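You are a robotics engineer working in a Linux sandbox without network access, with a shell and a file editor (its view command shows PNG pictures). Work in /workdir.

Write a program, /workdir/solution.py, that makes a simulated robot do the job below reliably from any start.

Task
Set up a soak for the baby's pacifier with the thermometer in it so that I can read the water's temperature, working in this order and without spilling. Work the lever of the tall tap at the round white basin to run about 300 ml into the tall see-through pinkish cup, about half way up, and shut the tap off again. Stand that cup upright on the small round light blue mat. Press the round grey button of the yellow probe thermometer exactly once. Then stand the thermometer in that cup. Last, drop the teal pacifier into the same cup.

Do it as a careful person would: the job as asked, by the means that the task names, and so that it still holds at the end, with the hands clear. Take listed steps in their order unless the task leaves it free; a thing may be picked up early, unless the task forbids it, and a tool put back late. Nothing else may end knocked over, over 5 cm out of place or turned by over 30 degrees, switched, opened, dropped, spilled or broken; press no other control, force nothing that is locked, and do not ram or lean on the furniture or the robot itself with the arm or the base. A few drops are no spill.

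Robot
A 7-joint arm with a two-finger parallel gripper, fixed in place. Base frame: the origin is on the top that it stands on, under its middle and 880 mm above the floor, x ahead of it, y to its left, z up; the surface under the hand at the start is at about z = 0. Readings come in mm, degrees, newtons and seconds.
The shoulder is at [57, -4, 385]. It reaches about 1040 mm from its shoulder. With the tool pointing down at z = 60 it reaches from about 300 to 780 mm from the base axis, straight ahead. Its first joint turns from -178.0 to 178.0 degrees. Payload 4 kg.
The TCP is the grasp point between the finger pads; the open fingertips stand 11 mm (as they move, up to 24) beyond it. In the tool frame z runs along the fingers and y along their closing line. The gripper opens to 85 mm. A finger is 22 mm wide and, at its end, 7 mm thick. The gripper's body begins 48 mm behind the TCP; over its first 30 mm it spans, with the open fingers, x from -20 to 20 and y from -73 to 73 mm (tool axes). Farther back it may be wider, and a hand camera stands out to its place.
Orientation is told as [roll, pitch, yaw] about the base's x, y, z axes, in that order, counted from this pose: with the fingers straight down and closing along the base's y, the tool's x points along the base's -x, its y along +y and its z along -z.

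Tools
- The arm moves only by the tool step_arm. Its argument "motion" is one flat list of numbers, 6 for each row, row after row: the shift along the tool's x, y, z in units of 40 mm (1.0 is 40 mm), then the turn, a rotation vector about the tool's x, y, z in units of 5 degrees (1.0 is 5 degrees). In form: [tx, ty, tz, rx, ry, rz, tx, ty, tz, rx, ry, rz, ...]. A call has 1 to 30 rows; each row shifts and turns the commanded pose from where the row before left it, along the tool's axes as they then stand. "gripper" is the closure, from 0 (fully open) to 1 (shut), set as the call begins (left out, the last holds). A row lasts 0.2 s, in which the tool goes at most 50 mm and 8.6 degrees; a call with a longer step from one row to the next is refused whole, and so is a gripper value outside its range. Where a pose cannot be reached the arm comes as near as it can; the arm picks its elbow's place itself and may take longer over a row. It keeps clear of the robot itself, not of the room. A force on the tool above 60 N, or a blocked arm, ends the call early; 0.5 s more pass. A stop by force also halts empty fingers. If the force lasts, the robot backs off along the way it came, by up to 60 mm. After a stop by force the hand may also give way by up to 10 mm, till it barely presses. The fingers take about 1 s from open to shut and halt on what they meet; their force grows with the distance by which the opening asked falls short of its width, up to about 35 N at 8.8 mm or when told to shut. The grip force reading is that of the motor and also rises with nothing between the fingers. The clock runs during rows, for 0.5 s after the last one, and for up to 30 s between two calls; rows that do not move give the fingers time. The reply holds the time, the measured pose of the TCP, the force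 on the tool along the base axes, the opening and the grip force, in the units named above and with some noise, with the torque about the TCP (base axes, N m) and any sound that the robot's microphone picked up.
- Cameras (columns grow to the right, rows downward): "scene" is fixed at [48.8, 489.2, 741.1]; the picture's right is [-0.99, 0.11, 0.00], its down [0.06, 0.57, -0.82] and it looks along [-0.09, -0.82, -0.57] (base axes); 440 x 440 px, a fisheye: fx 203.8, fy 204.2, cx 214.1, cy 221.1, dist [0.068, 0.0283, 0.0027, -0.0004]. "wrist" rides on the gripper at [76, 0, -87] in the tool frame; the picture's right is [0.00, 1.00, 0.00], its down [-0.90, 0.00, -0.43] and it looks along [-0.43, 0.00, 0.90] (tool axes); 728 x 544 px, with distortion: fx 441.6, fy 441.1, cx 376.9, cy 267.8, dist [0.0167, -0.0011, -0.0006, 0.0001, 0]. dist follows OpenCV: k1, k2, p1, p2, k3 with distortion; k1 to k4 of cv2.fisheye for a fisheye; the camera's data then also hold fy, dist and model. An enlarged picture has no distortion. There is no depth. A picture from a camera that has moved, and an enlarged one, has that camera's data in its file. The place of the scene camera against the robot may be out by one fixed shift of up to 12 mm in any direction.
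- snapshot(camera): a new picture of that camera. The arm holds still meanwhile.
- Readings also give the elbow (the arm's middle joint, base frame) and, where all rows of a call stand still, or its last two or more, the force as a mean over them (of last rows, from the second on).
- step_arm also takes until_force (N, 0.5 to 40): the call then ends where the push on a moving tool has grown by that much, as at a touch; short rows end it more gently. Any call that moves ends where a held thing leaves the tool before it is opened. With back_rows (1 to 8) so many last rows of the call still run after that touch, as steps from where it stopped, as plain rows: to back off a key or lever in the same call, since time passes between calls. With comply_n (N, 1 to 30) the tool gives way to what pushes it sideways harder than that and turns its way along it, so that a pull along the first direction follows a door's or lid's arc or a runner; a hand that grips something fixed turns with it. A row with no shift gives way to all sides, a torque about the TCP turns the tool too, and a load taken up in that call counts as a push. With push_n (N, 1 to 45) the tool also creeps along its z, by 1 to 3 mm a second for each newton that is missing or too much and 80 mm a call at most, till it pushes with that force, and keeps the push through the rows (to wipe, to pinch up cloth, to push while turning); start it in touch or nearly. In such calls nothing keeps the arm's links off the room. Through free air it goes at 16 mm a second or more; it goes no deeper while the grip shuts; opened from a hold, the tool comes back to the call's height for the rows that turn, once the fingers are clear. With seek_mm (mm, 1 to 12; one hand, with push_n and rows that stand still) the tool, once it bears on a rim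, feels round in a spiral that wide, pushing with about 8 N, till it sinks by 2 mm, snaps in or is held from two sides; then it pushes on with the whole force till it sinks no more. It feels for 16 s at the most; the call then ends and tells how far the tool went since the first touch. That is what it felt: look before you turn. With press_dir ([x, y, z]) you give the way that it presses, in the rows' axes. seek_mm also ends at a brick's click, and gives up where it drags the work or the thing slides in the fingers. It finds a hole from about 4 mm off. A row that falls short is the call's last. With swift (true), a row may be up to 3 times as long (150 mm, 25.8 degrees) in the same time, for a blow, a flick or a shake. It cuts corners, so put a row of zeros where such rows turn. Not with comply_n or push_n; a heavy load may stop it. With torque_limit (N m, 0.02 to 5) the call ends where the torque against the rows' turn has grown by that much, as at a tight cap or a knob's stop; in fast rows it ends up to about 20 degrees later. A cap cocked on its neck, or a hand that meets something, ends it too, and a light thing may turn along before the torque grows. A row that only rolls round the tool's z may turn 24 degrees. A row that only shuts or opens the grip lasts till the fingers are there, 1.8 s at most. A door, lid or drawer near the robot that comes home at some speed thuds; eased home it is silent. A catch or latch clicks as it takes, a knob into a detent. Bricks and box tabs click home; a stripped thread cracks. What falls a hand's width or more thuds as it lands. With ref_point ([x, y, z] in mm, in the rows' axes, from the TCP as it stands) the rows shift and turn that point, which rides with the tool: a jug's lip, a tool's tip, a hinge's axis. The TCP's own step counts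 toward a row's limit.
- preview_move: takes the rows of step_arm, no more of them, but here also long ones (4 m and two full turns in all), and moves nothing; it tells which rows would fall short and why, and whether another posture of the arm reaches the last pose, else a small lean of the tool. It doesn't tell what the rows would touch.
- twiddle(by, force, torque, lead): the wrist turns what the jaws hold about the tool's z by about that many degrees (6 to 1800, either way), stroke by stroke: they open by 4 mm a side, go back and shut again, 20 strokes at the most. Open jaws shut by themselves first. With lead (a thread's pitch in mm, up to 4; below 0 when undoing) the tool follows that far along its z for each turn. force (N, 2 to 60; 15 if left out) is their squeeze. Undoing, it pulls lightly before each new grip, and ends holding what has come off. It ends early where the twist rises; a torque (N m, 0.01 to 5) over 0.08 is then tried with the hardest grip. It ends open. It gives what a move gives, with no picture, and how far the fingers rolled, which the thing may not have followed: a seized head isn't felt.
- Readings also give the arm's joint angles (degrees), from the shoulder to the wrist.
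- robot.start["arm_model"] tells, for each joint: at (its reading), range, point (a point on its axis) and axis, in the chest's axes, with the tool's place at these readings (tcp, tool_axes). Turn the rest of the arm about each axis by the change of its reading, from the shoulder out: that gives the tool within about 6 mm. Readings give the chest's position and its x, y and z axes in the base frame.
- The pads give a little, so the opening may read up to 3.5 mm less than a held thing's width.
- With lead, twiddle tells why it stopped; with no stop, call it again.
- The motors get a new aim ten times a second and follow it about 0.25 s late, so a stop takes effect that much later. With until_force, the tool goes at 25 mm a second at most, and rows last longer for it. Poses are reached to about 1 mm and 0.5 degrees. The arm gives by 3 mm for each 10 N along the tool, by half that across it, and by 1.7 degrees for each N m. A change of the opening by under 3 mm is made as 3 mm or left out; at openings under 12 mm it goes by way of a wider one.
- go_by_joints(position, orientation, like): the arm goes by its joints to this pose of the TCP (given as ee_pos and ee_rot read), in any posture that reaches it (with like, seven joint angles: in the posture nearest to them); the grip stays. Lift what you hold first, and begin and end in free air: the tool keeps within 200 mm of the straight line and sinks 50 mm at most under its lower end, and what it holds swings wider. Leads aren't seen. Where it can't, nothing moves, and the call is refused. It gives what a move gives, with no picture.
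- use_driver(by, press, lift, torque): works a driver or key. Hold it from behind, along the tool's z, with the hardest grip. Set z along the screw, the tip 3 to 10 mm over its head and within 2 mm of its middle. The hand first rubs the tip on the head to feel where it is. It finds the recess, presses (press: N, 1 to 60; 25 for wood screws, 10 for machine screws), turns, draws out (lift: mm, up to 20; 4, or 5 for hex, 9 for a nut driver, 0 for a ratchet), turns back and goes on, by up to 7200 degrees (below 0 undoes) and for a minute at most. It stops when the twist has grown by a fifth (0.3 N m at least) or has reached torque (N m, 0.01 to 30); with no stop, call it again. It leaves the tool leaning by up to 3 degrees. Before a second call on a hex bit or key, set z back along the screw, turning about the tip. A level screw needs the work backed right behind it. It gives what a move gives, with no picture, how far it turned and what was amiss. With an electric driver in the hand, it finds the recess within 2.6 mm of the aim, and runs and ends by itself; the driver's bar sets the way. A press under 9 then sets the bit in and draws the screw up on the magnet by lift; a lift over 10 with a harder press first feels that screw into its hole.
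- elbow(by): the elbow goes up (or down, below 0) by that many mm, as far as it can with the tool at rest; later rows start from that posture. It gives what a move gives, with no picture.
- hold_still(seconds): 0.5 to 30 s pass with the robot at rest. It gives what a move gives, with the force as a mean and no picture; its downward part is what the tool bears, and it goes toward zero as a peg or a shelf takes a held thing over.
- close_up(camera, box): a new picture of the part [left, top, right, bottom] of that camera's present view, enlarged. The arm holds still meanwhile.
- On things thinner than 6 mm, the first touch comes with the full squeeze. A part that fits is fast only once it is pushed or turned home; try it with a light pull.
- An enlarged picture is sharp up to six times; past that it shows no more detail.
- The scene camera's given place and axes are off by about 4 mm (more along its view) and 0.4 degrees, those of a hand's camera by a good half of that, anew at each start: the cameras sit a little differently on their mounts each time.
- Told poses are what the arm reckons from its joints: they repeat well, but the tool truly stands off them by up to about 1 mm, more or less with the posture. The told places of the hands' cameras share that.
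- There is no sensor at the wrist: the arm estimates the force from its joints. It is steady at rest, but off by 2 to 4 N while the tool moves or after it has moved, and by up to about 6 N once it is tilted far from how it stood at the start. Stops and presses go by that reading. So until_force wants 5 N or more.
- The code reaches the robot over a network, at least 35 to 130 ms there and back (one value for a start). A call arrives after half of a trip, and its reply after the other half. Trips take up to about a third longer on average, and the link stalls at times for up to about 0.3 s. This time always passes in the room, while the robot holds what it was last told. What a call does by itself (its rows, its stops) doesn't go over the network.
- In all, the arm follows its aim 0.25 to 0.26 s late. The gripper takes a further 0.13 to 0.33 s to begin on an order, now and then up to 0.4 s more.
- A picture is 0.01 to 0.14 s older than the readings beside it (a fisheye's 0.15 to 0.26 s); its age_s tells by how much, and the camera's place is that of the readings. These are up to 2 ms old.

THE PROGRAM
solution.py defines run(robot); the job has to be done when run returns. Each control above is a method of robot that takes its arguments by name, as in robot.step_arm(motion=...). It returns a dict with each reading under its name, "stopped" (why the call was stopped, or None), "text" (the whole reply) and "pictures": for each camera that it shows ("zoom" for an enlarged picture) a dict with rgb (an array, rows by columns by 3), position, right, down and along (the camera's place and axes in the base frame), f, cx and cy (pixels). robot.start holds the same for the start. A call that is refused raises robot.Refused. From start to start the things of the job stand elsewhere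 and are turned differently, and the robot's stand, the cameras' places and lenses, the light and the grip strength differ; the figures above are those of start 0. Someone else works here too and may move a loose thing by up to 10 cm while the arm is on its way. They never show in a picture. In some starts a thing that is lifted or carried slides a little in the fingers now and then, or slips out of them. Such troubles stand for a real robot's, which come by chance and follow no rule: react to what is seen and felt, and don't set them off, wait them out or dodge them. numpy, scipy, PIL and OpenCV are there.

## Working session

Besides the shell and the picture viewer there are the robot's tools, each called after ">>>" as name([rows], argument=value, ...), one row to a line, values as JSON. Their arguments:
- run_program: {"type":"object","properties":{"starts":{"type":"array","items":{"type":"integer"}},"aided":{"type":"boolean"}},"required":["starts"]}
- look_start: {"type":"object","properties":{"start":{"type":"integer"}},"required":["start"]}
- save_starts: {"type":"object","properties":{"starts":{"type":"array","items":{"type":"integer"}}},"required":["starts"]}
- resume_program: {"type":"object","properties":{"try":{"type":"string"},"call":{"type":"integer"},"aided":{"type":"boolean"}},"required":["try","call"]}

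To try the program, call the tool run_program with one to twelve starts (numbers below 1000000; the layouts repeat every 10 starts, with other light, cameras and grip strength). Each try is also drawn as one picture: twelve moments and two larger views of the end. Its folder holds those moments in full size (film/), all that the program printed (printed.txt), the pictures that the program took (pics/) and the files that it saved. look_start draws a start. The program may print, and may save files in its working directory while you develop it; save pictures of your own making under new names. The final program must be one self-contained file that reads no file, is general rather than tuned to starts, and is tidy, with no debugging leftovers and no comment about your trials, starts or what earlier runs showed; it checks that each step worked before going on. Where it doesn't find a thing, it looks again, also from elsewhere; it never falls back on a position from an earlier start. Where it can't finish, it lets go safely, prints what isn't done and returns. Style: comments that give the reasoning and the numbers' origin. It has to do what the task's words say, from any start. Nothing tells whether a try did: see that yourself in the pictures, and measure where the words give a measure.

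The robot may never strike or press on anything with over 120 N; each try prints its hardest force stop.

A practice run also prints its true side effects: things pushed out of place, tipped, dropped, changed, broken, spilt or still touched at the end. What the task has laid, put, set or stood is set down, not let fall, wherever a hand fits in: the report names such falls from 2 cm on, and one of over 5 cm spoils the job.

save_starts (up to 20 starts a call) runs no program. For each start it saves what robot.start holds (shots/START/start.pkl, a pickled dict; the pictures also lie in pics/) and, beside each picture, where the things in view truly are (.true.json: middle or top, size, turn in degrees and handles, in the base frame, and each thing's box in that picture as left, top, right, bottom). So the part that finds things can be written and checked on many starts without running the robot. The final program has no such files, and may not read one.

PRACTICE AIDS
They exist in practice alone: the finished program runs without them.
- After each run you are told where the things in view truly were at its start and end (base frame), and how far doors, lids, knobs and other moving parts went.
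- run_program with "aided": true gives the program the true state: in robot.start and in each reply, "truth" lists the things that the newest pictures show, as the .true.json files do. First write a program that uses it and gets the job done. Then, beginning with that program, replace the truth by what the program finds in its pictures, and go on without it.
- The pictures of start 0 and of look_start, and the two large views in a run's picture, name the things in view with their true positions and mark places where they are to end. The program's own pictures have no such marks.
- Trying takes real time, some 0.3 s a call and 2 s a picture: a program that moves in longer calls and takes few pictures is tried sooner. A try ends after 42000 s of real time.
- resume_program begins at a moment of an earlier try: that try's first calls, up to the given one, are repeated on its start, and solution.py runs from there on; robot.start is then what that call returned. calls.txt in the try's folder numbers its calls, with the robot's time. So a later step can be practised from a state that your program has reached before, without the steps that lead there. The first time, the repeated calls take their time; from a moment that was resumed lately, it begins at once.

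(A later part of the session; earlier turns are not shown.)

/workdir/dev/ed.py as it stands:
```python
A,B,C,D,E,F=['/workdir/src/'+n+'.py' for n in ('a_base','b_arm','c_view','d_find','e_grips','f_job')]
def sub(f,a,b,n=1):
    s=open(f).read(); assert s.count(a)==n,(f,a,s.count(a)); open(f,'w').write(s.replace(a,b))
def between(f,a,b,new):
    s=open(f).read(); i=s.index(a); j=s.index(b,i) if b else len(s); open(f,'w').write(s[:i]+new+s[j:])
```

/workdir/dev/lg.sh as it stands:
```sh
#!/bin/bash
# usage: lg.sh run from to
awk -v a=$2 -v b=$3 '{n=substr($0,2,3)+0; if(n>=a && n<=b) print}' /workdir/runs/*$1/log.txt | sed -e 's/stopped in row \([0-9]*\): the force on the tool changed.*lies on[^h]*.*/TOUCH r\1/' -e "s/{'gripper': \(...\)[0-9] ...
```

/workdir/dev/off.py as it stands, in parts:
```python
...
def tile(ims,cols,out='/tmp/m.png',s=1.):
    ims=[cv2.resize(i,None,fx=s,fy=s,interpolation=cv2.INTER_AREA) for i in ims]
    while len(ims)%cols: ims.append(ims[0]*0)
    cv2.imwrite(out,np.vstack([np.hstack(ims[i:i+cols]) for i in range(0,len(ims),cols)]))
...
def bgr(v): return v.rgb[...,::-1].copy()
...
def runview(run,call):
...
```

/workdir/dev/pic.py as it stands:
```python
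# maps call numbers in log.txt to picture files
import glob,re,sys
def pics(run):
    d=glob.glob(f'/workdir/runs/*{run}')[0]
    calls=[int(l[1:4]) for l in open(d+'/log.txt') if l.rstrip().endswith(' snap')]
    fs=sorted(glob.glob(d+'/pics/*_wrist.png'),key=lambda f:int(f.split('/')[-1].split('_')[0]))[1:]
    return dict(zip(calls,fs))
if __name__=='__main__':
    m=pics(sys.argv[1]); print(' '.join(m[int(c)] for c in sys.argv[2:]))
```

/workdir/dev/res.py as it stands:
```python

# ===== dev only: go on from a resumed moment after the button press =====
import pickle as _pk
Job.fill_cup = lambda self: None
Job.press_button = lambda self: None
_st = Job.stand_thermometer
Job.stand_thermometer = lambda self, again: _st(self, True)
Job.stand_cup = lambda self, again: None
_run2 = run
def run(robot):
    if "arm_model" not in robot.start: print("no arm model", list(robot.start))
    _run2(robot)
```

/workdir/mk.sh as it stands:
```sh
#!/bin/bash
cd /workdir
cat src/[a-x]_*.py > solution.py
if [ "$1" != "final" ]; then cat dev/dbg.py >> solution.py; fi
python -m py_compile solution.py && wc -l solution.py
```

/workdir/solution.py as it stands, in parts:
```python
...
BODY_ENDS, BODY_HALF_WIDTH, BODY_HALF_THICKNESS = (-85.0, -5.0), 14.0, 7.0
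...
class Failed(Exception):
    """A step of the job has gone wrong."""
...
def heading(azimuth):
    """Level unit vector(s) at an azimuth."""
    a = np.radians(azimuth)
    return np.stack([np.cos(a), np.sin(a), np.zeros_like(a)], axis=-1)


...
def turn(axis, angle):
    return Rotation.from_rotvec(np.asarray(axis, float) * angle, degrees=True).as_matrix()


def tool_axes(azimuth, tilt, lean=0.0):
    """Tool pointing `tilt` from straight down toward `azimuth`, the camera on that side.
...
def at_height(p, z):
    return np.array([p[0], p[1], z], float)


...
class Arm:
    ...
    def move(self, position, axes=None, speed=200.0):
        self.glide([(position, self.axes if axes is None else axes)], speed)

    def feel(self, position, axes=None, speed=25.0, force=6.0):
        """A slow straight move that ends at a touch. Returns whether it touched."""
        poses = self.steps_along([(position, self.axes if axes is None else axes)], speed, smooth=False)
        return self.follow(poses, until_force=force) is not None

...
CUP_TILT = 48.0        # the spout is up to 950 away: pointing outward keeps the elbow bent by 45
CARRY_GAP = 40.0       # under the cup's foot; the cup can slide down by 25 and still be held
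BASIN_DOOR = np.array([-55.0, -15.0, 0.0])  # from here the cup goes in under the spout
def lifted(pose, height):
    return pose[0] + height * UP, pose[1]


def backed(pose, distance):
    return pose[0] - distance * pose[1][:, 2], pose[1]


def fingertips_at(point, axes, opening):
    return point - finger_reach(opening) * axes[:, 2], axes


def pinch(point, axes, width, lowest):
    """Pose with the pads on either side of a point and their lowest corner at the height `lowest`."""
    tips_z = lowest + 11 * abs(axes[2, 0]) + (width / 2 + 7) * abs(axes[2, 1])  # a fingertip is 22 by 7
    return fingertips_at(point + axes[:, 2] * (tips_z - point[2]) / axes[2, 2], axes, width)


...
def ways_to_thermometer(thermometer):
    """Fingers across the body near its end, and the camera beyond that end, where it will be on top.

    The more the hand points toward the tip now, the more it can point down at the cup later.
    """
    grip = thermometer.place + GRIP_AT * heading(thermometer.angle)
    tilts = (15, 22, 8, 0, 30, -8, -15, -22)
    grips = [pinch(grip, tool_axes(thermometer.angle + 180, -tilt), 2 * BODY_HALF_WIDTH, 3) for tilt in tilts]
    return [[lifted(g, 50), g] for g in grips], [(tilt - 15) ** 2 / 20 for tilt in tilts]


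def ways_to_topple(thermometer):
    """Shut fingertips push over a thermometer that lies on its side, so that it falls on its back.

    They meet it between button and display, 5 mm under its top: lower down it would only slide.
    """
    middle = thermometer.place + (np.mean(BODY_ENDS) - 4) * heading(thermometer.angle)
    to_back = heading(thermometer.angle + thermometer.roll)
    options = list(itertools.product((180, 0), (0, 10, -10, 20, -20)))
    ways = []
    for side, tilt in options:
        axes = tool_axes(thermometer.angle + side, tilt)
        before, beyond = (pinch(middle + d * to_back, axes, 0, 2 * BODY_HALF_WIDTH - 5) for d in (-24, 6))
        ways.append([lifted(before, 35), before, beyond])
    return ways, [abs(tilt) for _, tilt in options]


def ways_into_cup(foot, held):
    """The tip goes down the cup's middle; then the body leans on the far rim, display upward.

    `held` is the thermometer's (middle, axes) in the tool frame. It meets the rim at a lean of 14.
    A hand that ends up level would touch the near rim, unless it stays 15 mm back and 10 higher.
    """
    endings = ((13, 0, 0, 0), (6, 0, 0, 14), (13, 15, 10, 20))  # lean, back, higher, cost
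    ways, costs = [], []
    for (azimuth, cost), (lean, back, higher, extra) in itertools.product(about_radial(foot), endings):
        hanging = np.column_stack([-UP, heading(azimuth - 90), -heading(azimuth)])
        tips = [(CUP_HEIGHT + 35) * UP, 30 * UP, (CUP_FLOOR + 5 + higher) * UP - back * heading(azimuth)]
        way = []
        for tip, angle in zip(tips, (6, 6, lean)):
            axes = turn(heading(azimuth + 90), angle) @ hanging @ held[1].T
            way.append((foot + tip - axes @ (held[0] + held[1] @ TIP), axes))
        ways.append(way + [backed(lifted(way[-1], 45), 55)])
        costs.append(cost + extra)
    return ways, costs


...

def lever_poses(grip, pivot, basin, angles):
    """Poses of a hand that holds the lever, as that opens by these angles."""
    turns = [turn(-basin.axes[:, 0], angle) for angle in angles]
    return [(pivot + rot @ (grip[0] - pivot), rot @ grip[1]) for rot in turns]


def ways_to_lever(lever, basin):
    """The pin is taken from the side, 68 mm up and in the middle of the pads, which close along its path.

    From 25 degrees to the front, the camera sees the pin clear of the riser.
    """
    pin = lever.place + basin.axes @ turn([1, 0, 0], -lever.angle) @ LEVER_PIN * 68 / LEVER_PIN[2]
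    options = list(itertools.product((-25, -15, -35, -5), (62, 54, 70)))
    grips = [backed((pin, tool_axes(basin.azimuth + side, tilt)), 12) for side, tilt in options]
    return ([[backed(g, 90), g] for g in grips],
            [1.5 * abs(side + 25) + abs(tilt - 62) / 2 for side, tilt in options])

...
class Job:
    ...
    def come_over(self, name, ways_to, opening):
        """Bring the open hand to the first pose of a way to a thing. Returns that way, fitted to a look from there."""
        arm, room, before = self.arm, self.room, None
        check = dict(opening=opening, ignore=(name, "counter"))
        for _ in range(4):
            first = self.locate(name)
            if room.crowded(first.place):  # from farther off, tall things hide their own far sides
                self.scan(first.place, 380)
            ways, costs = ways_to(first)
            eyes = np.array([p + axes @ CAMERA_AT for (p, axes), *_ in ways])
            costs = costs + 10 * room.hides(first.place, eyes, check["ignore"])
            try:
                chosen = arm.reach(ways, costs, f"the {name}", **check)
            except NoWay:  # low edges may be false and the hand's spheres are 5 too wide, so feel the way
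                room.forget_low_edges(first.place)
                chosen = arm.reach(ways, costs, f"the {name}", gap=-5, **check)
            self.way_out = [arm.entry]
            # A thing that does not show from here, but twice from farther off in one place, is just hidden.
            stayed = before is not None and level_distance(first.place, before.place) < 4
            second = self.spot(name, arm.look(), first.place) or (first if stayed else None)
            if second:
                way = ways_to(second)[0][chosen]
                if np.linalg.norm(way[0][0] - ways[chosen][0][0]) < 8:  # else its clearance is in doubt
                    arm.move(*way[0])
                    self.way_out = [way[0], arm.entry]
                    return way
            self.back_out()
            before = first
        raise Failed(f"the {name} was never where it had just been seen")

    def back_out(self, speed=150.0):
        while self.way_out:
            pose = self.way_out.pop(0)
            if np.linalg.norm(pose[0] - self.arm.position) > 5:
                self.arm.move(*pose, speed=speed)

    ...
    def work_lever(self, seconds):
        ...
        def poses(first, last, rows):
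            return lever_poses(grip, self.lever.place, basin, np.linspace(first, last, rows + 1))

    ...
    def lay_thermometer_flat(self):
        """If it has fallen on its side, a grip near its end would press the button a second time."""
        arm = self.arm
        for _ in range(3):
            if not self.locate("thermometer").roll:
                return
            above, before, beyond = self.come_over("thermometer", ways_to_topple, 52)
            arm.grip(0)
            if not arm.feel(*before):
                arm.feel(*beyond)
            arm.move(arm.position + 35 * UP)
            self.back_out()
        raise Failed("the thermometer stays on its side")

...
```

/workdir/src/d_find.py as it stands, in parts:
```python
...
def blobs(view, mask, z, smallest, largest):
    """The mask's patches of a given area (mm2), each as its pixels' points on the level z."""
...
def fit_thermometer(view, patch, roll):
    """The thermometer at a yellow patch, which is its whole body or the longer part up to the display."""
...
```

```bash
cd /workdir; ./dev/lg.sh 031_start130 40 85 | grep -v snap
```

```text
[ 40 432.2] go_b p [548.5 26.1 286.9] w 85.1 F [1. 2. 1.4] q [ 11 18 6 118 8 17 -16] 
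[ 40 432.2] < reach look at [624. -39. 104.] way 0 of 90 cost 0.0 gap [60.] cpu 0.5
[ 42 434.0] step 5 p [541. -94.1 287.8] w 85.1 F [1.1 2.7 0.5] 
[ 43 434.0] > lay_thermometer_flat ()
[ 43 434.0] > locate (thermometer)
[ 44 436.1] go_b p [298.2 -95.5 200.4] w 85.1 F [2.9 2.5 1.3] q [-22 17 0 135 0 30 4] 
[ 44 436.1] < reach look at [284. -91. 21.] way 12 of 90 cost 16.7 gap [60.] cpu 0.3
[ 45 436.1] < find_thermometer S([283.3 -91.2 14. ], 0.68, 253.3) roll -90 
[ 45 436.1] < locate S([283.3 -91.2 14. ], 0.68, 253.3) roll -90 
[ 45 436.1] > come_over (thermometer, function, 52)
[ 45 436.1] > locate (thermometer)
[ 46 437.9] go_b p [298.3 -95.8 200.3] w 85.1 F [1.2 2.2 0.8] q [-23 17 0 135 0 30 4] 
[ 46 437.9] < reach look at [283. -91. 21.] way 12 of 90 cost 16.7 gap [60.] cpu 0.5
[ 47 437.9] < find_thermometer S([282.6 -91.8 14. ], 0.68, 253.0) roll -90 
[ 47 437.9] < locate S([282.6 -91.8 14. ], 0.68, 253.0) roll -90 
[ 48 440.1] step 2 g0.3 p [298.3 -95.8 200.3] w 52.5 F [1.3 2.3 0.9] 
[ 49 443.1] go_b p [323.6 -39.7 84.3] w 52.5 F [1.6 2. 0.8] q [ 20 44 11 135 41 15 21] 
[ 49 443.1] < reach the thermometer way 4 of 10 cost 20.0 gap [60.] cpu 0.2
[ 50 443.1] < find_thermometer S([282.9 -94.5 14. ], 0.69, 254.0) roll -90 
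[ 51 444.5] step 1 p [323.2 -41.2 84.2] w 52.5 F [0.8 2.5 1.3] 
[ 51 444.5] < come_over (([323. -41.7 84.3], arr(3, 3)), ([323. -41.7 49.3], arr(3, 3)), ([294.2 -33.4 49.3], arr(3, 3))) 
[ 52 446.3] step 2 g1.0 p [323. -41.7 84.2] w 0.0 F [1.1 3.2 0.6] 
[ 53 448.3] step 7 {'until_force': 6.0} p [323.1 -41.6 49.4] w 0.0 F [0.8 2.6 3.7] 
[ 54 450.3] step 7 {'until_force': 6.0} p [293.9 -33.1 49.6] w 0.0 F [1.9 2.6 2.1] 
[ 55 451.2] step 2 p [293.9 -33.3 85.4] w 0.0 F [ 0. 4. -0.4] 
[ 56 452.4] step 2 p [323.5 -41.6 83. ] w 0.0 F [0.1 2. 0.4] 
[ 56 452.4] > locate (thermometer)
[ 57 455.7] go_b p [298.4 -99.8 199.8] w 0.0 F [ 0.1 2.2 -1. ] q [-22 17 1 135 0 30 5] 
[ 58 458.1] step 2 g0.0 p [298.4 -99.7 199.6] w 85.1 F [ 0.2 2.2 -1. ] 
[ 58 458.1] < reach look at [283. -95. 21.] way 12 of 90 cost 16.7 gap [60.] cpu 0.5
[ 59 458.1] < find_thermometer S([271.1 -88.7 14. ], 0.63, 261.4) roll -90 
[ 59 458.1] < locate S([271.1 -88.7 14. ], 0.63, 261.4) roll -90 
[ 59 458.1] > come_over (thermometer, function, 52)
[ 59 458.1] > locate (thermometer)
[ 60 460.0] go_b p [286.5 -93.7 200.2] w 85.1 F [1.7 1.2 1.4] q [-21 16 1 137 0 29 5] 
[ 60 460.0] < reach look at [271. -89. 21.] way 12 of 90 cost 16.7 gap [60.] cpu 0.3
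[ 61 460.0] < find_thermometer S([270.9 -89. 14. ], 0.66, 261.1) roll -90 
[ 61 460.0] < locate S([270.9 -89. 14. ], 0.66, 261.1) roll -90 
[ 62 462.6] step 2 g0.3 p [286.5 -93.7 199.9] w 52.2 F [1.5 1.1 1.4] 
[ 63 465.2] go_b p [300.7 -56.9 84.1] w 52.2 F [1.4 2.4 2.3] q [-50 46 -20 138 -29 7 -35] 
[ 63 465.2] < reach the thermometer way 9 of 10 cost 20.0 gap [60.] cpu 0.2
[ 64 465.2] < find_thermometer S([285.9 0.5 14. ], 0.50, 81.3) roll -90 
[ 64 465.2] > locate (thermometer)
[ 65 468.6] go_b p [286.4 -94.3 200.9] w 52.2 F [ 1.1 2. -1.4] q [-23 16 0 137 0 30 5] 
[ 66 470.1] step 2 g0.0 p [286.4 -94.3 200.8] w 85.1 F [ 1.1 2. -1.2] 
[ 66 470.1] < reach look at [271. -89. 21.] way 12 of 90 cost 16.7 gap [60.] cpu 0.4
[ 67 470.1] < find_thermometer S([271. -89.4 14. ], 0.67, 261.2) roll -90 
[ 67 470.1] < locate S([271. -89.4 14. ], 0.67, 261.2) roll -90 
[ 68 472.4] step 2 g0.3 p [286.4 -94.3 200.7] w 52.2 F [ 1.1 2. -1.3] 
[ 69 475.1] go_b p [300.3 -57.1 84.2] w 52.2 F [1.7 1.9 1.5] q [-50 46 -18 138 -34 8 -29] 
[ 69 475.1] < reach the thermometer way 9 of 10 cost 20.0 gap [60.] cpu 0.2
[ 70 475.1] < find_thermometer S([286.2 2.7 14. ], 0.51, 81.0) roll -90 
[ 71 476.6] step 1 p [300.3 -57.2 84.3] w 52.2 F [1.7 1.9 1.5] 
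[ 71 476.6] < come_over (([300.3 -57.4 84.3], arr(3, 3)), ([300.3 -57.4 49.3], arr(3, 3)), ([270.6 -52.8 49.3], arr(3, 3))) cpu 3.3
[ 72 478.6] step 2 g1.0 p [300.3 -57. 84.3] w 0.0 F [0.4 1. 1.8] 
[ 73 480.5] step 7 {'until_force': 6.0} p [300.3 -58.5 48.9] w 0.0 F [2.1 4.3 2.6] 
[ 74 482.5] step 7 {'until_force': 6.0} p [270.6 -52.5 50.2] w 0.0 F [2.2 0.9 2.9] 
[ 75 483.5] step 2 p [269.9 -51.9 85. ] w 0.0 F [ 1. 0.9 -0.5] 
[ 76 484.4] step 2 p [301.1 -57.3 84.3] w 0.0 F [0.3 1.8 1.1] 
[ 76 484.4] > locate (thermometer)
[ 77 487.5] go_b p [286.5 -94.2 199.9] w 0.0 F [1.1 3.1 0.8] q [-22 16 1 137 -1 29 5] 
[ 78 489.7] step 2 g0.0 p [286.5 -94.3 199.7] w 85.1 F [1. 3.1 0.8] 
[ 78 489.7] < reach look at [271. -89. 21.] way 12 of 90 cost 16.7 gap [60.] cpu 0.4
[ 79 489.7] < find_thermometer S([258.6 -86.2 14. ], 0.67, 256.9) roll -90 
[ 79 489.7] < locate S([258.6 -86.2 14. ], 0.67, 256.9) roll -90 
[ 79 489.7] > come_over (thermometer, function, 52)
[ 79 489.7] > locate (thermometer)
[ 80 491.6] go_b p [273.6 -91.7 199.7] w 85.1 F [2.2 2.7 0.6] q [-22 15 2 139 -1 28 6] 
[ 80 491.6] < reach look at [259. -86. 21.] way 12 of 90 cost 16.7 gap [60.] cpu 0.4
[ 81 491.6] < find_thermometer S([259.4 -86.5 14. ], 0.66, 257.5) roll -90 
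[ 81 491.6] < locate S([259.4 -86.5 14. ], 0.66, 257.5) roll -90 
[ 82 493.8] step 2 g0.3 p [273.9 -91.6 199.7] w 52.5 F [2.3 2.7 0.6] 
[ 82 493.8] < reach FAILED the arm has no clear way to the thermometer
[ 82 493.8] < reach FAILED the arm has no clear way to the thermometer
[ 82 493.8] < come_over FAILED the arm has no clear way to the thermometer
[ 82 493.8] < lay_thermometer_flat FAILED the arm has no clear way to the thermometer
[ 82 493.8] < stand_thermometer FAILED the arm has no clear way to the thermometer
[ 82 493.8] > recover ()
[ 82 493.8] > make_sure_tap_is_shut ()
[ 82 493.8] > stand_thermometer (True)
[ 82 493.8] > cup_on_mat (14.00)
[ 82 493.8] > mat_under_cup ()
[ 82 493.8] > locate (cup)
[ 83 496.1] go_b p [521.9 -31.9 304.2] w 52.5 F [0.5 1.7 2.8] q [ -7 12 -3 124 2 13 -1] 
[ 84 497.6] step 2 g0.0 p [521.9 -32. 304.2] w 85.1 F [0.6 1.7 2.9] 
[ 84 497.6] < reach look at [624. -39. 66.] way 6 of 90 cost 8.0 gap [60.] cpu 0.4
[ 85 497.6] < find_cup S([624.3 -37.3 4. ], 0.72, 0.0) 
[ 85 497.6] < locate S([624.3 -37.3 4. ], 0.72, 0.0) 
[ 85 497.6] < find_mat_under S([627.1 -34.6 4. ], 0.88, 0.0) 
[ 85 497.6] < mat_under_cup S([627.1 -34.6 4. ], 0.88, 0.0) 
[ 85 497.6] > off_mat ()
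[ 85 497.6] < off_mat 3.86 
[ 85 497.6] > thermometer_in_cup ()
[ 85 497.6] > coloured_in_cup (function, (80, 185))
```

```bash
cd /workdir; cat > dev/p9.py <<'E'
exec(open('/workdir/dev/off.py').read())
import pic
def pics(run):
    d=glob.glob(f'/workdir/runs/*{run}')[0]
    calls=[int(l[1:4]) for l in open(d+'/log.txt') if l.rstrip().endswith(' snap')]
    fs=sorted(glob.glob(d+'/pics/*_wrist.png'),key=lambda f:int(f.split('/')[-1].split('_')[0]))
    return dict(zip(calls[::-1],fs[::-1]))
ims=[]
for c in (45,50,64,70):
    v=runview('031_start130',c); im=bgr(v)
    for least in (0.35,):
        for p in blobs(v,v.yellow>least,12,400,3500):
            for roll in (0,90,-90):
                s=fit_thermometer(v,p.mean(0),roll); print(c,roll,s)
    ims.append(im)
tile(ims,2,s=0.9)
E
python dev/p9.py
```

```text
45 0 Sighting(place=array([284., -88.,   7.]), score=np.float32(0.34363687), angle=np.float64(250.55897600000003), roll=0)
45 90 Sighting(place=array([283.2, -90.7,  14. ]), score=np.float32(0.59462225), angle=np.float64(251.70265600000002), roll=90)
45 -90 Sighting(place=array([283.1, -90.9,  14. ]), score=np.float32(0.67845386), angle=np.float64(253.00633600000003), roll=-90)
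50 0 Sighting(place=array([315.4, -14.7,   7. ]), score=np.float32(0.33048716), angle=np.float64(415.31366399999996), roll=0)
50 90 Sighting(place=array([282.7, -94.3,  14. ]), score=np.float32(0.59996945), angle=np.float64(254.0512), roll=90)
50 -90 Sighting(place=array([282.9, -94.5,  14. ]), score=np.float32(0.6851969), angle=np.float64(254.0), roll=-90)
64 0 Sighting(place=array([285.2, -84.1,   7. ]), score=np.float32(0.28226003), angle=np.float64(279.15072), roll=0)
64 90 Sighting(place=array([285.6,   1.2,  14. ]), score=np.float32(0.4930824), angle=np.float64(82.03136), roll=90)
64 -90 Sighting(place=array([285.8,   0.7,  14. ]), score=np.float32(0.50239825), angle=np.float64(81.218816), roll=-90)
70 0 Sighting(place=array([282.6, -83.3,   7. ]), score=np.float32(0.2734933), angle=np.float64(277.3056), roll=0)
70 90 Sighting(place=array([285.5,   1.5,  14. ]), score=np.float32(0.50278944), angle=np.float64(81.82400000000001), roll=90)
70 -90 Sighting(place=array([286.2,   2.6,  14. ]), score=np.float32(0.5069394), angle=np.float64(80.942336), roll=-90)
```

View /tmp/m.png

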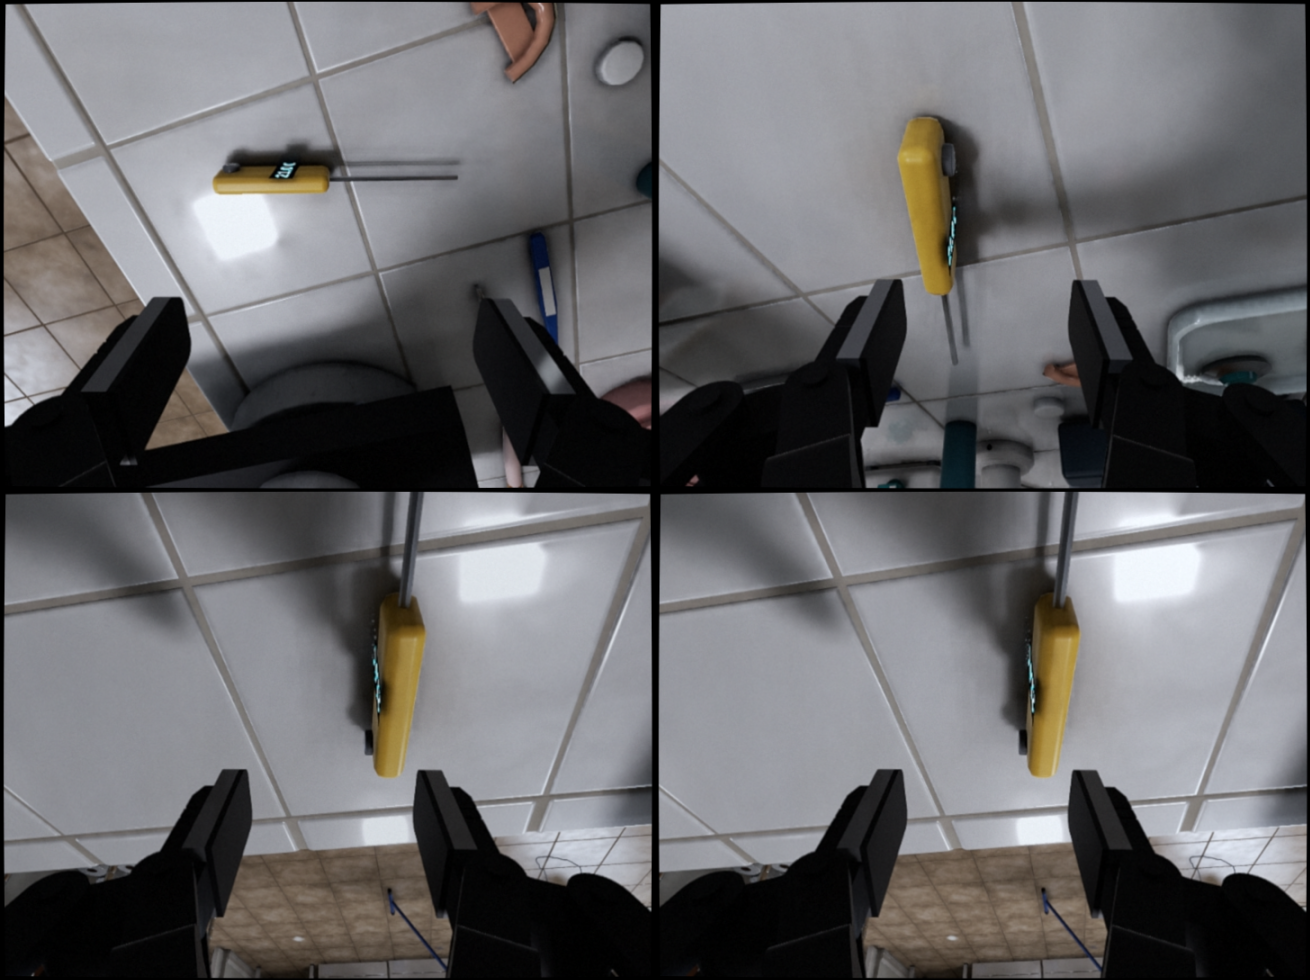

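```bash
cd /workdir; python - <<'E'
exec(open('dev/ed.py').read())
between(E,"def ways_to_topple(","def ways_into_cup(",'''def ways_to_lay_flat(thermometer):
    """A thermometer on its side is pinched between button and display, and tipped onto its back if that can be.

    It would balance at 27 degrees, so from 40 it falls flat when the fingers leave it.
    """
    along = heading(thermometer.angle)
    middle = thermometer.place + (np.mean(BODY_ENDS) - 2) * along
    ways, costs = [], []
    for tilt, (tipping, cost) in itertools.product(THERMOMETER_TILTS, ((-40, 0), (40, 30))):
        grip = pinch(middle, tool_axes(thermometer.angle + 180, -tilt), 2 * BODY_HALF_THICKNESS, BODY_HALF_WIDTH)
        tipped = lifted(swung(grip, at_height(middle, 0), along, tipping * np.sign(thermometer.roll)), 6)
        ways.append([lifted(grip, 45), grip, tipped, backed(tipped, 30)])
        costs.append(cost + abs(tilt) / 4)
    return ways, costs


''')
sub(E,"def fingertips_at(",'''def swung(pose, pivot, axis, angle):
    return pivot + turn(axis, angle) @ (pose[0] - pivot), turn(axis, angle) @ pose[1]


def fingertips_at(''')
between(E,"def lever_poses(","def ways_to_lever(","")
sub(F,"return lever_poses(grip, self.lever.place, basin, np.linspace(first, last, rows + 1))",
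      "return [swung(grip, self.lever.place, -basin.axes[:, 0], a) for a in np.linspace(first, last, rows + 1)]")
between(E,"    tilts = (15, 22, 8,","def ways_to_lay_flat",'''    grips = [pinch(grip, tool_axes(thermometer.angle + 180, -tilt), 2 * BODY_HALF_WIDTH, 3)
             for tilt in THERMOMETER_TILTS]
    return [[lifted(g, 50), g] for g in grips], [(tilt - 15) ** 2 / 20 for tilt in THERMOMETER_TILTS]


''')
sub(E,"CARRY_GAP = ","THERMOMETER_TILTS = (15, 22, 8, 0, 30, -8, -15, -22)  # of the hand, toward the tip\nCARRY_GAP = ")
between(F,"            above, before, beyond = self.come_over(","            self.back_out()\n        raise Failed(\"the thermometer stays",'''            above, grip, tipped, away = self.come_over("thermometer", ways_to_lay_flat, 36)
            if not arm.feel(*grip, force=8):
                arm.grip(0)
                arm.move(*tipped, speed=120)
                arm.grip(24)
                arm.move(*away, speed=60)
''')
E
./mk.sh; cat dev/res.py >> solution.py
```

```text
1908 solution.py
```

>>> resume_program(try="runs/029_start130", call=165)

```text
start 130: the program ran to its end; ended at 577 s after 127 calls; force stops 0; side effects: none; picture: runs/032_start130/film.png
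truly, at the start (base frame, mm): measuring cup middle [739.0, 50.0, 68.0], turned -91.0 degrees; drip mat middle [627.0, -34.0, 2.0], turned -73.0 degrees; probe thermometer start button middle [333.0, -18.0, 16.0], slid to -0.0 (shut 0.0, open 2.0); probe thermometer middle [274.0, -62.0, 7.0], turned -143.0 degrees; pacifier middle [681.0, -234.0, 17.0], turned 180.0 degrees; lens solution bottle middle [237.0, -514.0, 546.0], turned -162.0 degrees; toothpaste tube middle [358.0, -549.0, 558.0], turned 174.0 degrees; worn toothbrush head middle [210.0, -313.0, 186.0], turned 180.0 degrees; toothpaste tube middle [456.0, -589.0, 558.0], turned 169.0 degrees; lens solution bottle middle [238.0, -592.0, 546.0], turned 168.0 degrees; ultrasonic cleaner lid middle [400.0, -414.0, 106.0], turned to -0.0 degrees (shut 0.0, open 105.0); electric toothbrush start button middle [210.0, -299.0, 100.0], slid to -0.0 (shut 0.0, open 2.0); ultrasonic cleaner start button middle [340.0, -332.0, 53.0], slid to -0.0 (shut 0.0, open 3.0); battery cover middle [615.0, -418.0, 162.0], turned to -0.0 degrees (shut 0.0, open 120.0); electric toothbrush middle [210.0, -315.0, 83.0], turned 180.0 degrees; ultrasonic cleaner plug middle [360.0, -626.0, 210.0], turned 180.0 degrees
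truly, at the end (base frame, mm): measuring cup middle [625.0, -36.0, 72.0], turned -84.0 degrees; drip mat middle [627.0, -34.0, 2.0], turned -73.0 degrees; probe thermometer start button middle [674.0, -41.0, 160.0], slid to -0.0 (shut 0.0, open 2.0); probe thermometer middle [648.0, -39.0, 91.0], turned 177.0 degrees; pacifier middle [630.0, -29.0, 61.0], turned 121.0 degrees; gold bangle middle [520.0, -225.0, 9.0], turned 180.0 degrees; jewelry dish middle [480.0, -225.0, 7.0], turned 180.0 degrees; silver brooch middle [440.0, -250.0, 11.0], turned 180.0 degrees; battery middle [540.0, -310.0, 25.0], turned 180.0 degrees; battery cover middle [615.0, -418.0, 162.0], turned to -0.0 degrees (shut 0.0, open 120.0); rechargeable battery middle [580.0, -330.0, 25.0], turned 180.0 degrees; dental retainer middle [343.0, -228.0, 5.0], turned -160.0 degrees; automatic soap dispenser middle [615.0, -369.0, 85.0], turned 180.0 degrees; ultrasonic cleaner start button middle [340.0, -332.0, 53.0], slid to -0.0 (shut 0.0, open 3.0); ultrasonic cleaner lid middle [400.0, -414.0, 106.0], turned to -0.0 degrees (shut 0.0, open 105.0); worn toothbrush head middle [210.0, -313.0, 186.0], turned 180.0 degrees
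truly, parts that move: probe thermometer start button slides from 0 (shut) to 2 (open) mm: -0 at the start, -0 to -0 on the way, -0 at the end; ultrasonic cleaner lid turns from 0 (shut) to 105 (open) degrees: -0 at the start, -0 to -0 on the way, -0 at the end; electric toothbrush start button slides from 0 (shut) to 2 (open) mm: -0 at the start, -0 to -0 on the way, -0 at the end; ultrasonic cleaner start button slides from 0 (shut) to 3 (open) mm: -0 at the start, -0 to -0 on the way, -0 at the end; battery cover turns from 0 (shut) to 120 (open) degrees: -0 at the start, -0 to -0 on the way, -0 at the end; tweezers leg turns from 0 (shut) to 6 (open) degrees: -0 at the start, -0 to -0 on the way, -0 at the end; counter tap turns from 0 (shut) to 45 (open) degrees: 0 at the start, 0 to 0 on the way, 0 at the end; nail care drawer slides from 0 (shut) to 380 (open) mm: 0 at the start, 0 to 0 on the way, 0 at the end
All done.
```

```bash
cd /workdir; ./dev/lg.sh 032_start130 44 80 | grep -v "snap\|> \|< locate\|< reach look"; cat > dev/pic.py <<'E'
# maps call numbers in log.txt to picture files
import glob,re,sys
def pics(run):
    d=glob.glob(f'/workdir/runs/*{run}')[0]
    calls=[int(l[1:4]) for l in open(d+'/log.txt') if l.rstrip().endswith(' snap')]
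    fs=sorted(glob.glob(d+'/pics/*_wrist.png'),key=lambda f:int(f.split('/')[-1].split('_')[0]))
    return dict(zip(calls[::-1],fs[::-1]))
if __name__=='__main__':
    m=pics(sys.argv[1]); print(' '.join(m[int(c)] for c in sys.argv[2:]))
E
```

```text
[ 44 432.8] go_b p [298.1 -95.6 200.5] w 85.1 F [1.6 3.9 1.6] q [-22 17 0 135 0 30 4] 
[ 45 432.8] < find_thermometer S([282.6 -91.9 14. ], 0.70, 252.8) roll -90 
[ 46 434.4] go_b p [297.8 -96.8 200.1] w 85.1 F [2.5 3.5 0. ] q [-22 17 0 135 0 30 4] 
[ 47 434.4] < find_thermometer S([282.7 -91.8 14. ], 0.68, 253.1) roll -90 
[ 48 436.7] step 2 g0.5 p [297.9 -96.8 200.1] w 35.9 F [2.5 3.4 0.1] 
[ 49 440.1] go_b p [300.8 -32.5 84.7] w 35.9 F [0.9 1.4 0.1] q [ 29 48 10 133 41 24 11] 
[ 49 440.1] < reach the thermometer way 9 of 16 cost 37.5 gap [60.] cpu 0.3
[ 50 440.1] < find_thermometer S([282.2 -95. 14. ], 0.73, 252.3) roll -90 
[ 51 441.4] step 1 p [301.2 -35.3 86. ] w 35.9 F [ 0. 1.9 -0.2] 
[ 51 441.4] < come_over (([301.1 -35.8 85.2], arr(3, 3)), ([301.1 -35.8 40.2], arr(3, 3)), ([325.7 -43.6 36.8], arr(3, 3)), ([346.1 -34.4 56.7], arr(3, 3))) 
[ 52 444.0] step 10 {'until_force': 8} p [301.1 -35.9 39.2] w 35.9 F [-0.4 1.3 0.4] 
[ 53 445.7] step 2 g1.0 p [301. -35.9 39.3] w 14.1 F [-0.5 1.3 0.4] 
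[ 54 449.5] step 16 p [325.9 -43.9 37.5] w 14.1 F [-1. 2.8 0.2] 
[ 55 450.9] step 2 g0.7 p [325.9 -43.9 37.5] w 24.1 F [-1. 2.9 0.1] 
[ 56 452.2] step 4 p [345.1 -34.2 56.9] w 24.1 F [-0.7 0.8 -2.1] 
[ 57 455.4] step 13 p [301.8 -36.7 84.7] w 23.7 F [1.6 3. 1.4] 
[ 58 458.8] go_b p [ 297.4 -100.6 200.6] w 23.7 F [1.2 2.3 0.6] q [-20 17 3 135 -1 30 6] 
[ 59 460.6] step 2 g0.0 p [ 297.5 -100.6 200.6] w 85.1 F [1.3 2.4 0.6] 
[ 60 460.6] < find_thermometer S([309.3 -95.3 7. ], 0.77, 258.1) 
[ 61 462.9] go_b p [324.4 -99.8 192.5] w 85.1 F [0. 2.3 0.5] q [-21 20 0 131 1 30 3] 
[ 62 462.9] < find_thermometer S([309. -94.7 7. ], 0.75, 258.2) 
[ 63 465.0] step 2 g0.3 p [ 324.5 -100.1 193.4] w 52.5 F [0.8 2.1 0.4] 
[ 64 467.8] go_b p [324.2 -20.7 78.3] w 52.5 F [1.2 1.3 1.3] q [ 22 44 14 137 34 7 34] 
[ 64 467.8] < reach the thermometer way 0 of 8 cost 0.0 gap [60.] cpu 0.1
[ 65 467.8] < find_thermometer S([ 307.2 -100.4 7. ], 0.67, 255.8) 
[ 66 469.3] step 1 p [326.2 -26.6 78.4] w 52.5 F [ 1.1 3.2 -0.2] 
[ 66 469.3] < come_over (([325.7 -27. 78.2], arr(3, 3)), ([325.7 -27. 28.2], arr(3, 3))) 
[ 67 472.1] step 11 {'until_force': 8} p [325.6 -27.6 28.5] w 52.5 F [2.2 2.8 0.7] 
[ 68 473.6] step 2 g1.0 p [325.7 -27.5 28.4] w 28.1 F [2.4 2.8 1. ] 
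[ 68 473.6] < take ([-67.1 0.1 40.1], arr(3, 3)) 
[ 70 474.9] step 3 p [325.2 -27.6 78.5] w 28.1 F [ 1.3 3.2 -1. ] 
[ 71 475.7] step 1 p [324.9 -20.8 78.3] w 28.1 F [1.7 3. 1.2] 
[ 72 480.5] go_b p [521.7 -32.6 304.2] w 28.1 F [2.6 4.1 0.1] q [ -7 12 -3 124 2 14 -1] 
[ 73 480.5] < find_cup S([624.8 -38.3 4. ], 0.70, 0.0) 
[ 73 480.5] < off_mat 4.28 
[ 73 480.5] < cup_still_on_mat [624.8 -38.3 4. ] 
[ 74 480.5] < fit_held_thermometer (([489.2 -31.1 226.5], arr(3, 3)), 0.88) 
[ 75 484.6] go_b p [632.9 -38.7 342.3] w 28.1 F [-0.7 1.4 1.9] q [ -5 20 0 125 2 -18 -2] 
[ 75 484.6] < reach the cup way 0 of 33 cost 0.0 gap [60.] cpu 0.4
[ 76 484.6] < fit_held_thermometer (([630.6 -38.6 263.1], arr(3, 3)), 0.94) 
[ 77 489.4] step 16 {'until_force': 7} p [617.8 -37.7 336.8] w 28.1 F [1.3 3.5 2.1] 
[ 78 489.4] < fit_held_thermometer (([634.4 -38.5 259.8], arr(3, 3)), 0.93) 
[ 79 497.0] step 29 {'until_force': 7} p [618.2 -37.2 194.5] w 28.1 F [-0.8 0.8 1.5] 
[ 80 497.0] < fit_held_thermometer (([634.3 -37.6 116.7], arr(3, 3)), 0.94) 
```

>>> resume_program(try="runs/029_start131", call=204)

```text
start 131: the program ran to its end; ended at 681 s after 117 calls; force stops 0; side effects: none; picture: runs/033_start131/film.png
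truly, at the start (base frame, mm): measuring cup middle [641.0, 59.0, 68.0], turned 63.0 degrees; drip mat middle [533.0, -153.0, 2.0], turned -123.0 degrees; probe thermometer start button middle [425.0, 86.0, 16.0], slid to -0.0 (shut 0.0, open 2.0); probe thermometer middle [441.0, 15.0, 7.0], turned -77.0 degrees; pacifier middle [555.0, -60.0, 17.0], turned 70.0 degrees; gold bangle middle [420.0, -225.0, 9.0], turned 180.0 degrees
truly, at the end (base frame, mm): measuring cup middle [531.0, -152.0, 72.0], turned 19.0 degrees; drip mat middle [533.0, -153.0, 2.0], turned -123.0 degrees; probe thermometer start button middle [541.0, -184.0, 153.0], slid to -0.0 (shut 0.0, open 2.0); probe thermometer middle [534.0, -160.0, 84.0], turned 108.0 degrees; battery cover middle [515.0, -418.0, 162.0], turned to -0.0 degrees (shut 0.0, open 120.0); gold bangle middle [420.0, -225.0, 9.0], turned 180.0 degrees; battery middle [440.0, -310.0, 25.0], turned 180.0 degrees; jewelry dish middle [380.0, -225.0, 7.0], turned 180.0 degrees; automatic soap dispenser middle [515.0, -369.0, 85.0], turned 180.0 degrees; rechargeable battery middle [480.0, -330.0, 25.0], turned 180.0 degrees; silver brooch middle [340.0, -250.0, 11.0], turned 180.0 degrees; ultrasonic cleaner lid middle [300.0, -414.0, 106.0], turned to -0.0 degrees (shut 0.0, open 105.0); dental retainer middle [243.0, -228.0, 5.0], turned -160.0 degrees; ultrasonic cleaner middle [300.0, -400.0, 50.0], turned 180.0 degrees; worn toothbrush head middle [110.0, -313.0, 186.0], turned 180.0 degrees; retainer tablet middle [200.0, -285.0, 5.0], turned -90.0 degrees
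truly, parts that move: probe thermometer start button slides from 0 (shut) to 2 (open) mm: -0 at the start, -0 to -0 on the way, -0 at the end; counter tap turns from 0 (shut) to 45 (open) degrees: 0 at the start, 0 to 13.5 on the way, 0 at the end; ultrasonic cleaner lid turns from 0 (shut) to 105 (open) degrees: -0 at the start, -0 to -0 on the way, -0 at the end; battery cover turns from 0 (shut) to 120 (open) degrees: -0 at the start, -0 to -0 on the way, -0 at the end; ultrasonic cleaner start button slides from 0 (shut) to 3 (open) mm: -0 at the start, -0 to -0 on the way, -0 at the end; electric toothbrush start button slides from 0 (shut) to 2 (open) mm: -0 at the start, -0 to -0 on the way, -0 at the end
Trying to drop the pacifier into the cup: the fingers closed to 0 mm, so not on the pacifier.
Trying to drop the pacifier into the cup: the fingers closed to 0 mm, so not on the pacifier.
All done.
```

>>> resume_program(try="runs/029_start134", call=241)

```text
start 134: the program ran to its end; ended at 1194 s after 233 calls; force stops 0; side effects: none; picture: runs/034_start134/film.png
truly, at the start (base frame, mm): measuring cup middle [814.0, 48.0, 68.0], turned -161.0 degrees; drip mat middle [516.0, 42.0, 2.0], turned 167.0 degrees; probe thermometer start button middle [373.0, 13.0, 16.0], slid to -0.0 (shut 0.0, open 2.0); probe thermometer middle [377.0, -60.0, 7.0], turned -87.0 degrees; pacifier middle [754.0, -435.0, 17.0], turned -55.0 degrees; worn toothbrush head middle [210.0, -313.0, 186.0], turned 180.0 degrees; ultrasonic cleaner lid middle [400.0, -414.0, 106.0], turned to -0.0 degrees (shut 0.0, open 105.0); battery cover middle [615.0, -418.0, 162.0], turned to -0.0 degrees (shut 0.0, open 120.0); ultrasonic cleaner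 start button middle [340.0, -332.0, 53.0], slid to -0.0 (shut 0.0, open 3.0); electric toothbrush middle [210.0, -315.0, 83.0], turned 180.0 degrees; ultrasonic cleaner plug middle [360.0, -626.0, 210.0], turned 180.0 degrees
truly, at the end (base frame, mm): measuring cup middle [521.0, 46.0, 72.0], turned 175.0 degrees; drip mat middle [516.0, 42.0, 2.0], turned 167.0 degrees; probe thermometer middle [524.0, 38.0, 84.0], turned 122.0 degrees; pacifier middle [512.0, 70.0, 68.0], turned -110.0 degrees; gold bangle middle [520.0, -225.0, 9.0], turned -180.0 degrees; jewelry dish middle [480.0, -225.0, 7.0], turned -180.0 degrees; nail care drawer middle [320.0, -78.0, -177.0], slid to 0.0 (shut 0.0, open 380.0); silver brooch middle [440.0, -250.0, 11.0], turned -180.0 degrees
truly, parts that move: probe thermometer start button slides from 0 (shut) to 2 (open) mm: -0 at the start, -0 to -0 on the way, -0 at the end; ultrasonic cleaner lid turns from 0 (shut) to 105 (open) degrees: -0 at the start, -0 to -0 on the way, -0 at the end; battery cover turns from 0 (shut) to 120 (open) degrees: -0 at the start, -0 to -0 on the way, -0 at the end; ultrasonic cleaner start button slides from 0 (shut) to 3 (open) mm: -0 at the start, -0 to -0 on the way, -0 at the end; counter tap turns from 0 (shut) to 45 (open) degrees: 0 at the start, 0 to 13.2 on the way, 0 at the end; nail care drawer slides from 0 (shut) to 380 (open) mm: 0 at the start, 0 to 0 on the way, 0 at the end; tweezers leg turns from 0 (shut) to 6 (open) degrees: -0 at the start, -0 to -0 on the way, -0 at the end; electric toothbrush start button slides from 0 (shut) to 2 (open) mm: -0 at the start, -0 to -0 on the way, -0 at the end
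Trying to drop the pacifier into the cup: the cup was not found.
Trying to drop the pacifier into the cup: the cup was not found.
Trying to drop the pacifier into the cup: the arm did not get to [ 784. -491.  210.] (stopped in row 6: the arm was blocked (forearm on something outside); the commanded pose is now the measured one).
Trying to drop the pacifier into the cup: the arm was stopped on its way (the held thing left the tool; the commanded pose is now the measured one).
Trying to drop the pacifier into the cup: the pacifier is not seen in the cup.
Trying to drop the pacifier into the cup: the pacifier was never where it had just been seen.
Not done: drop the pacifier into the cup.
```

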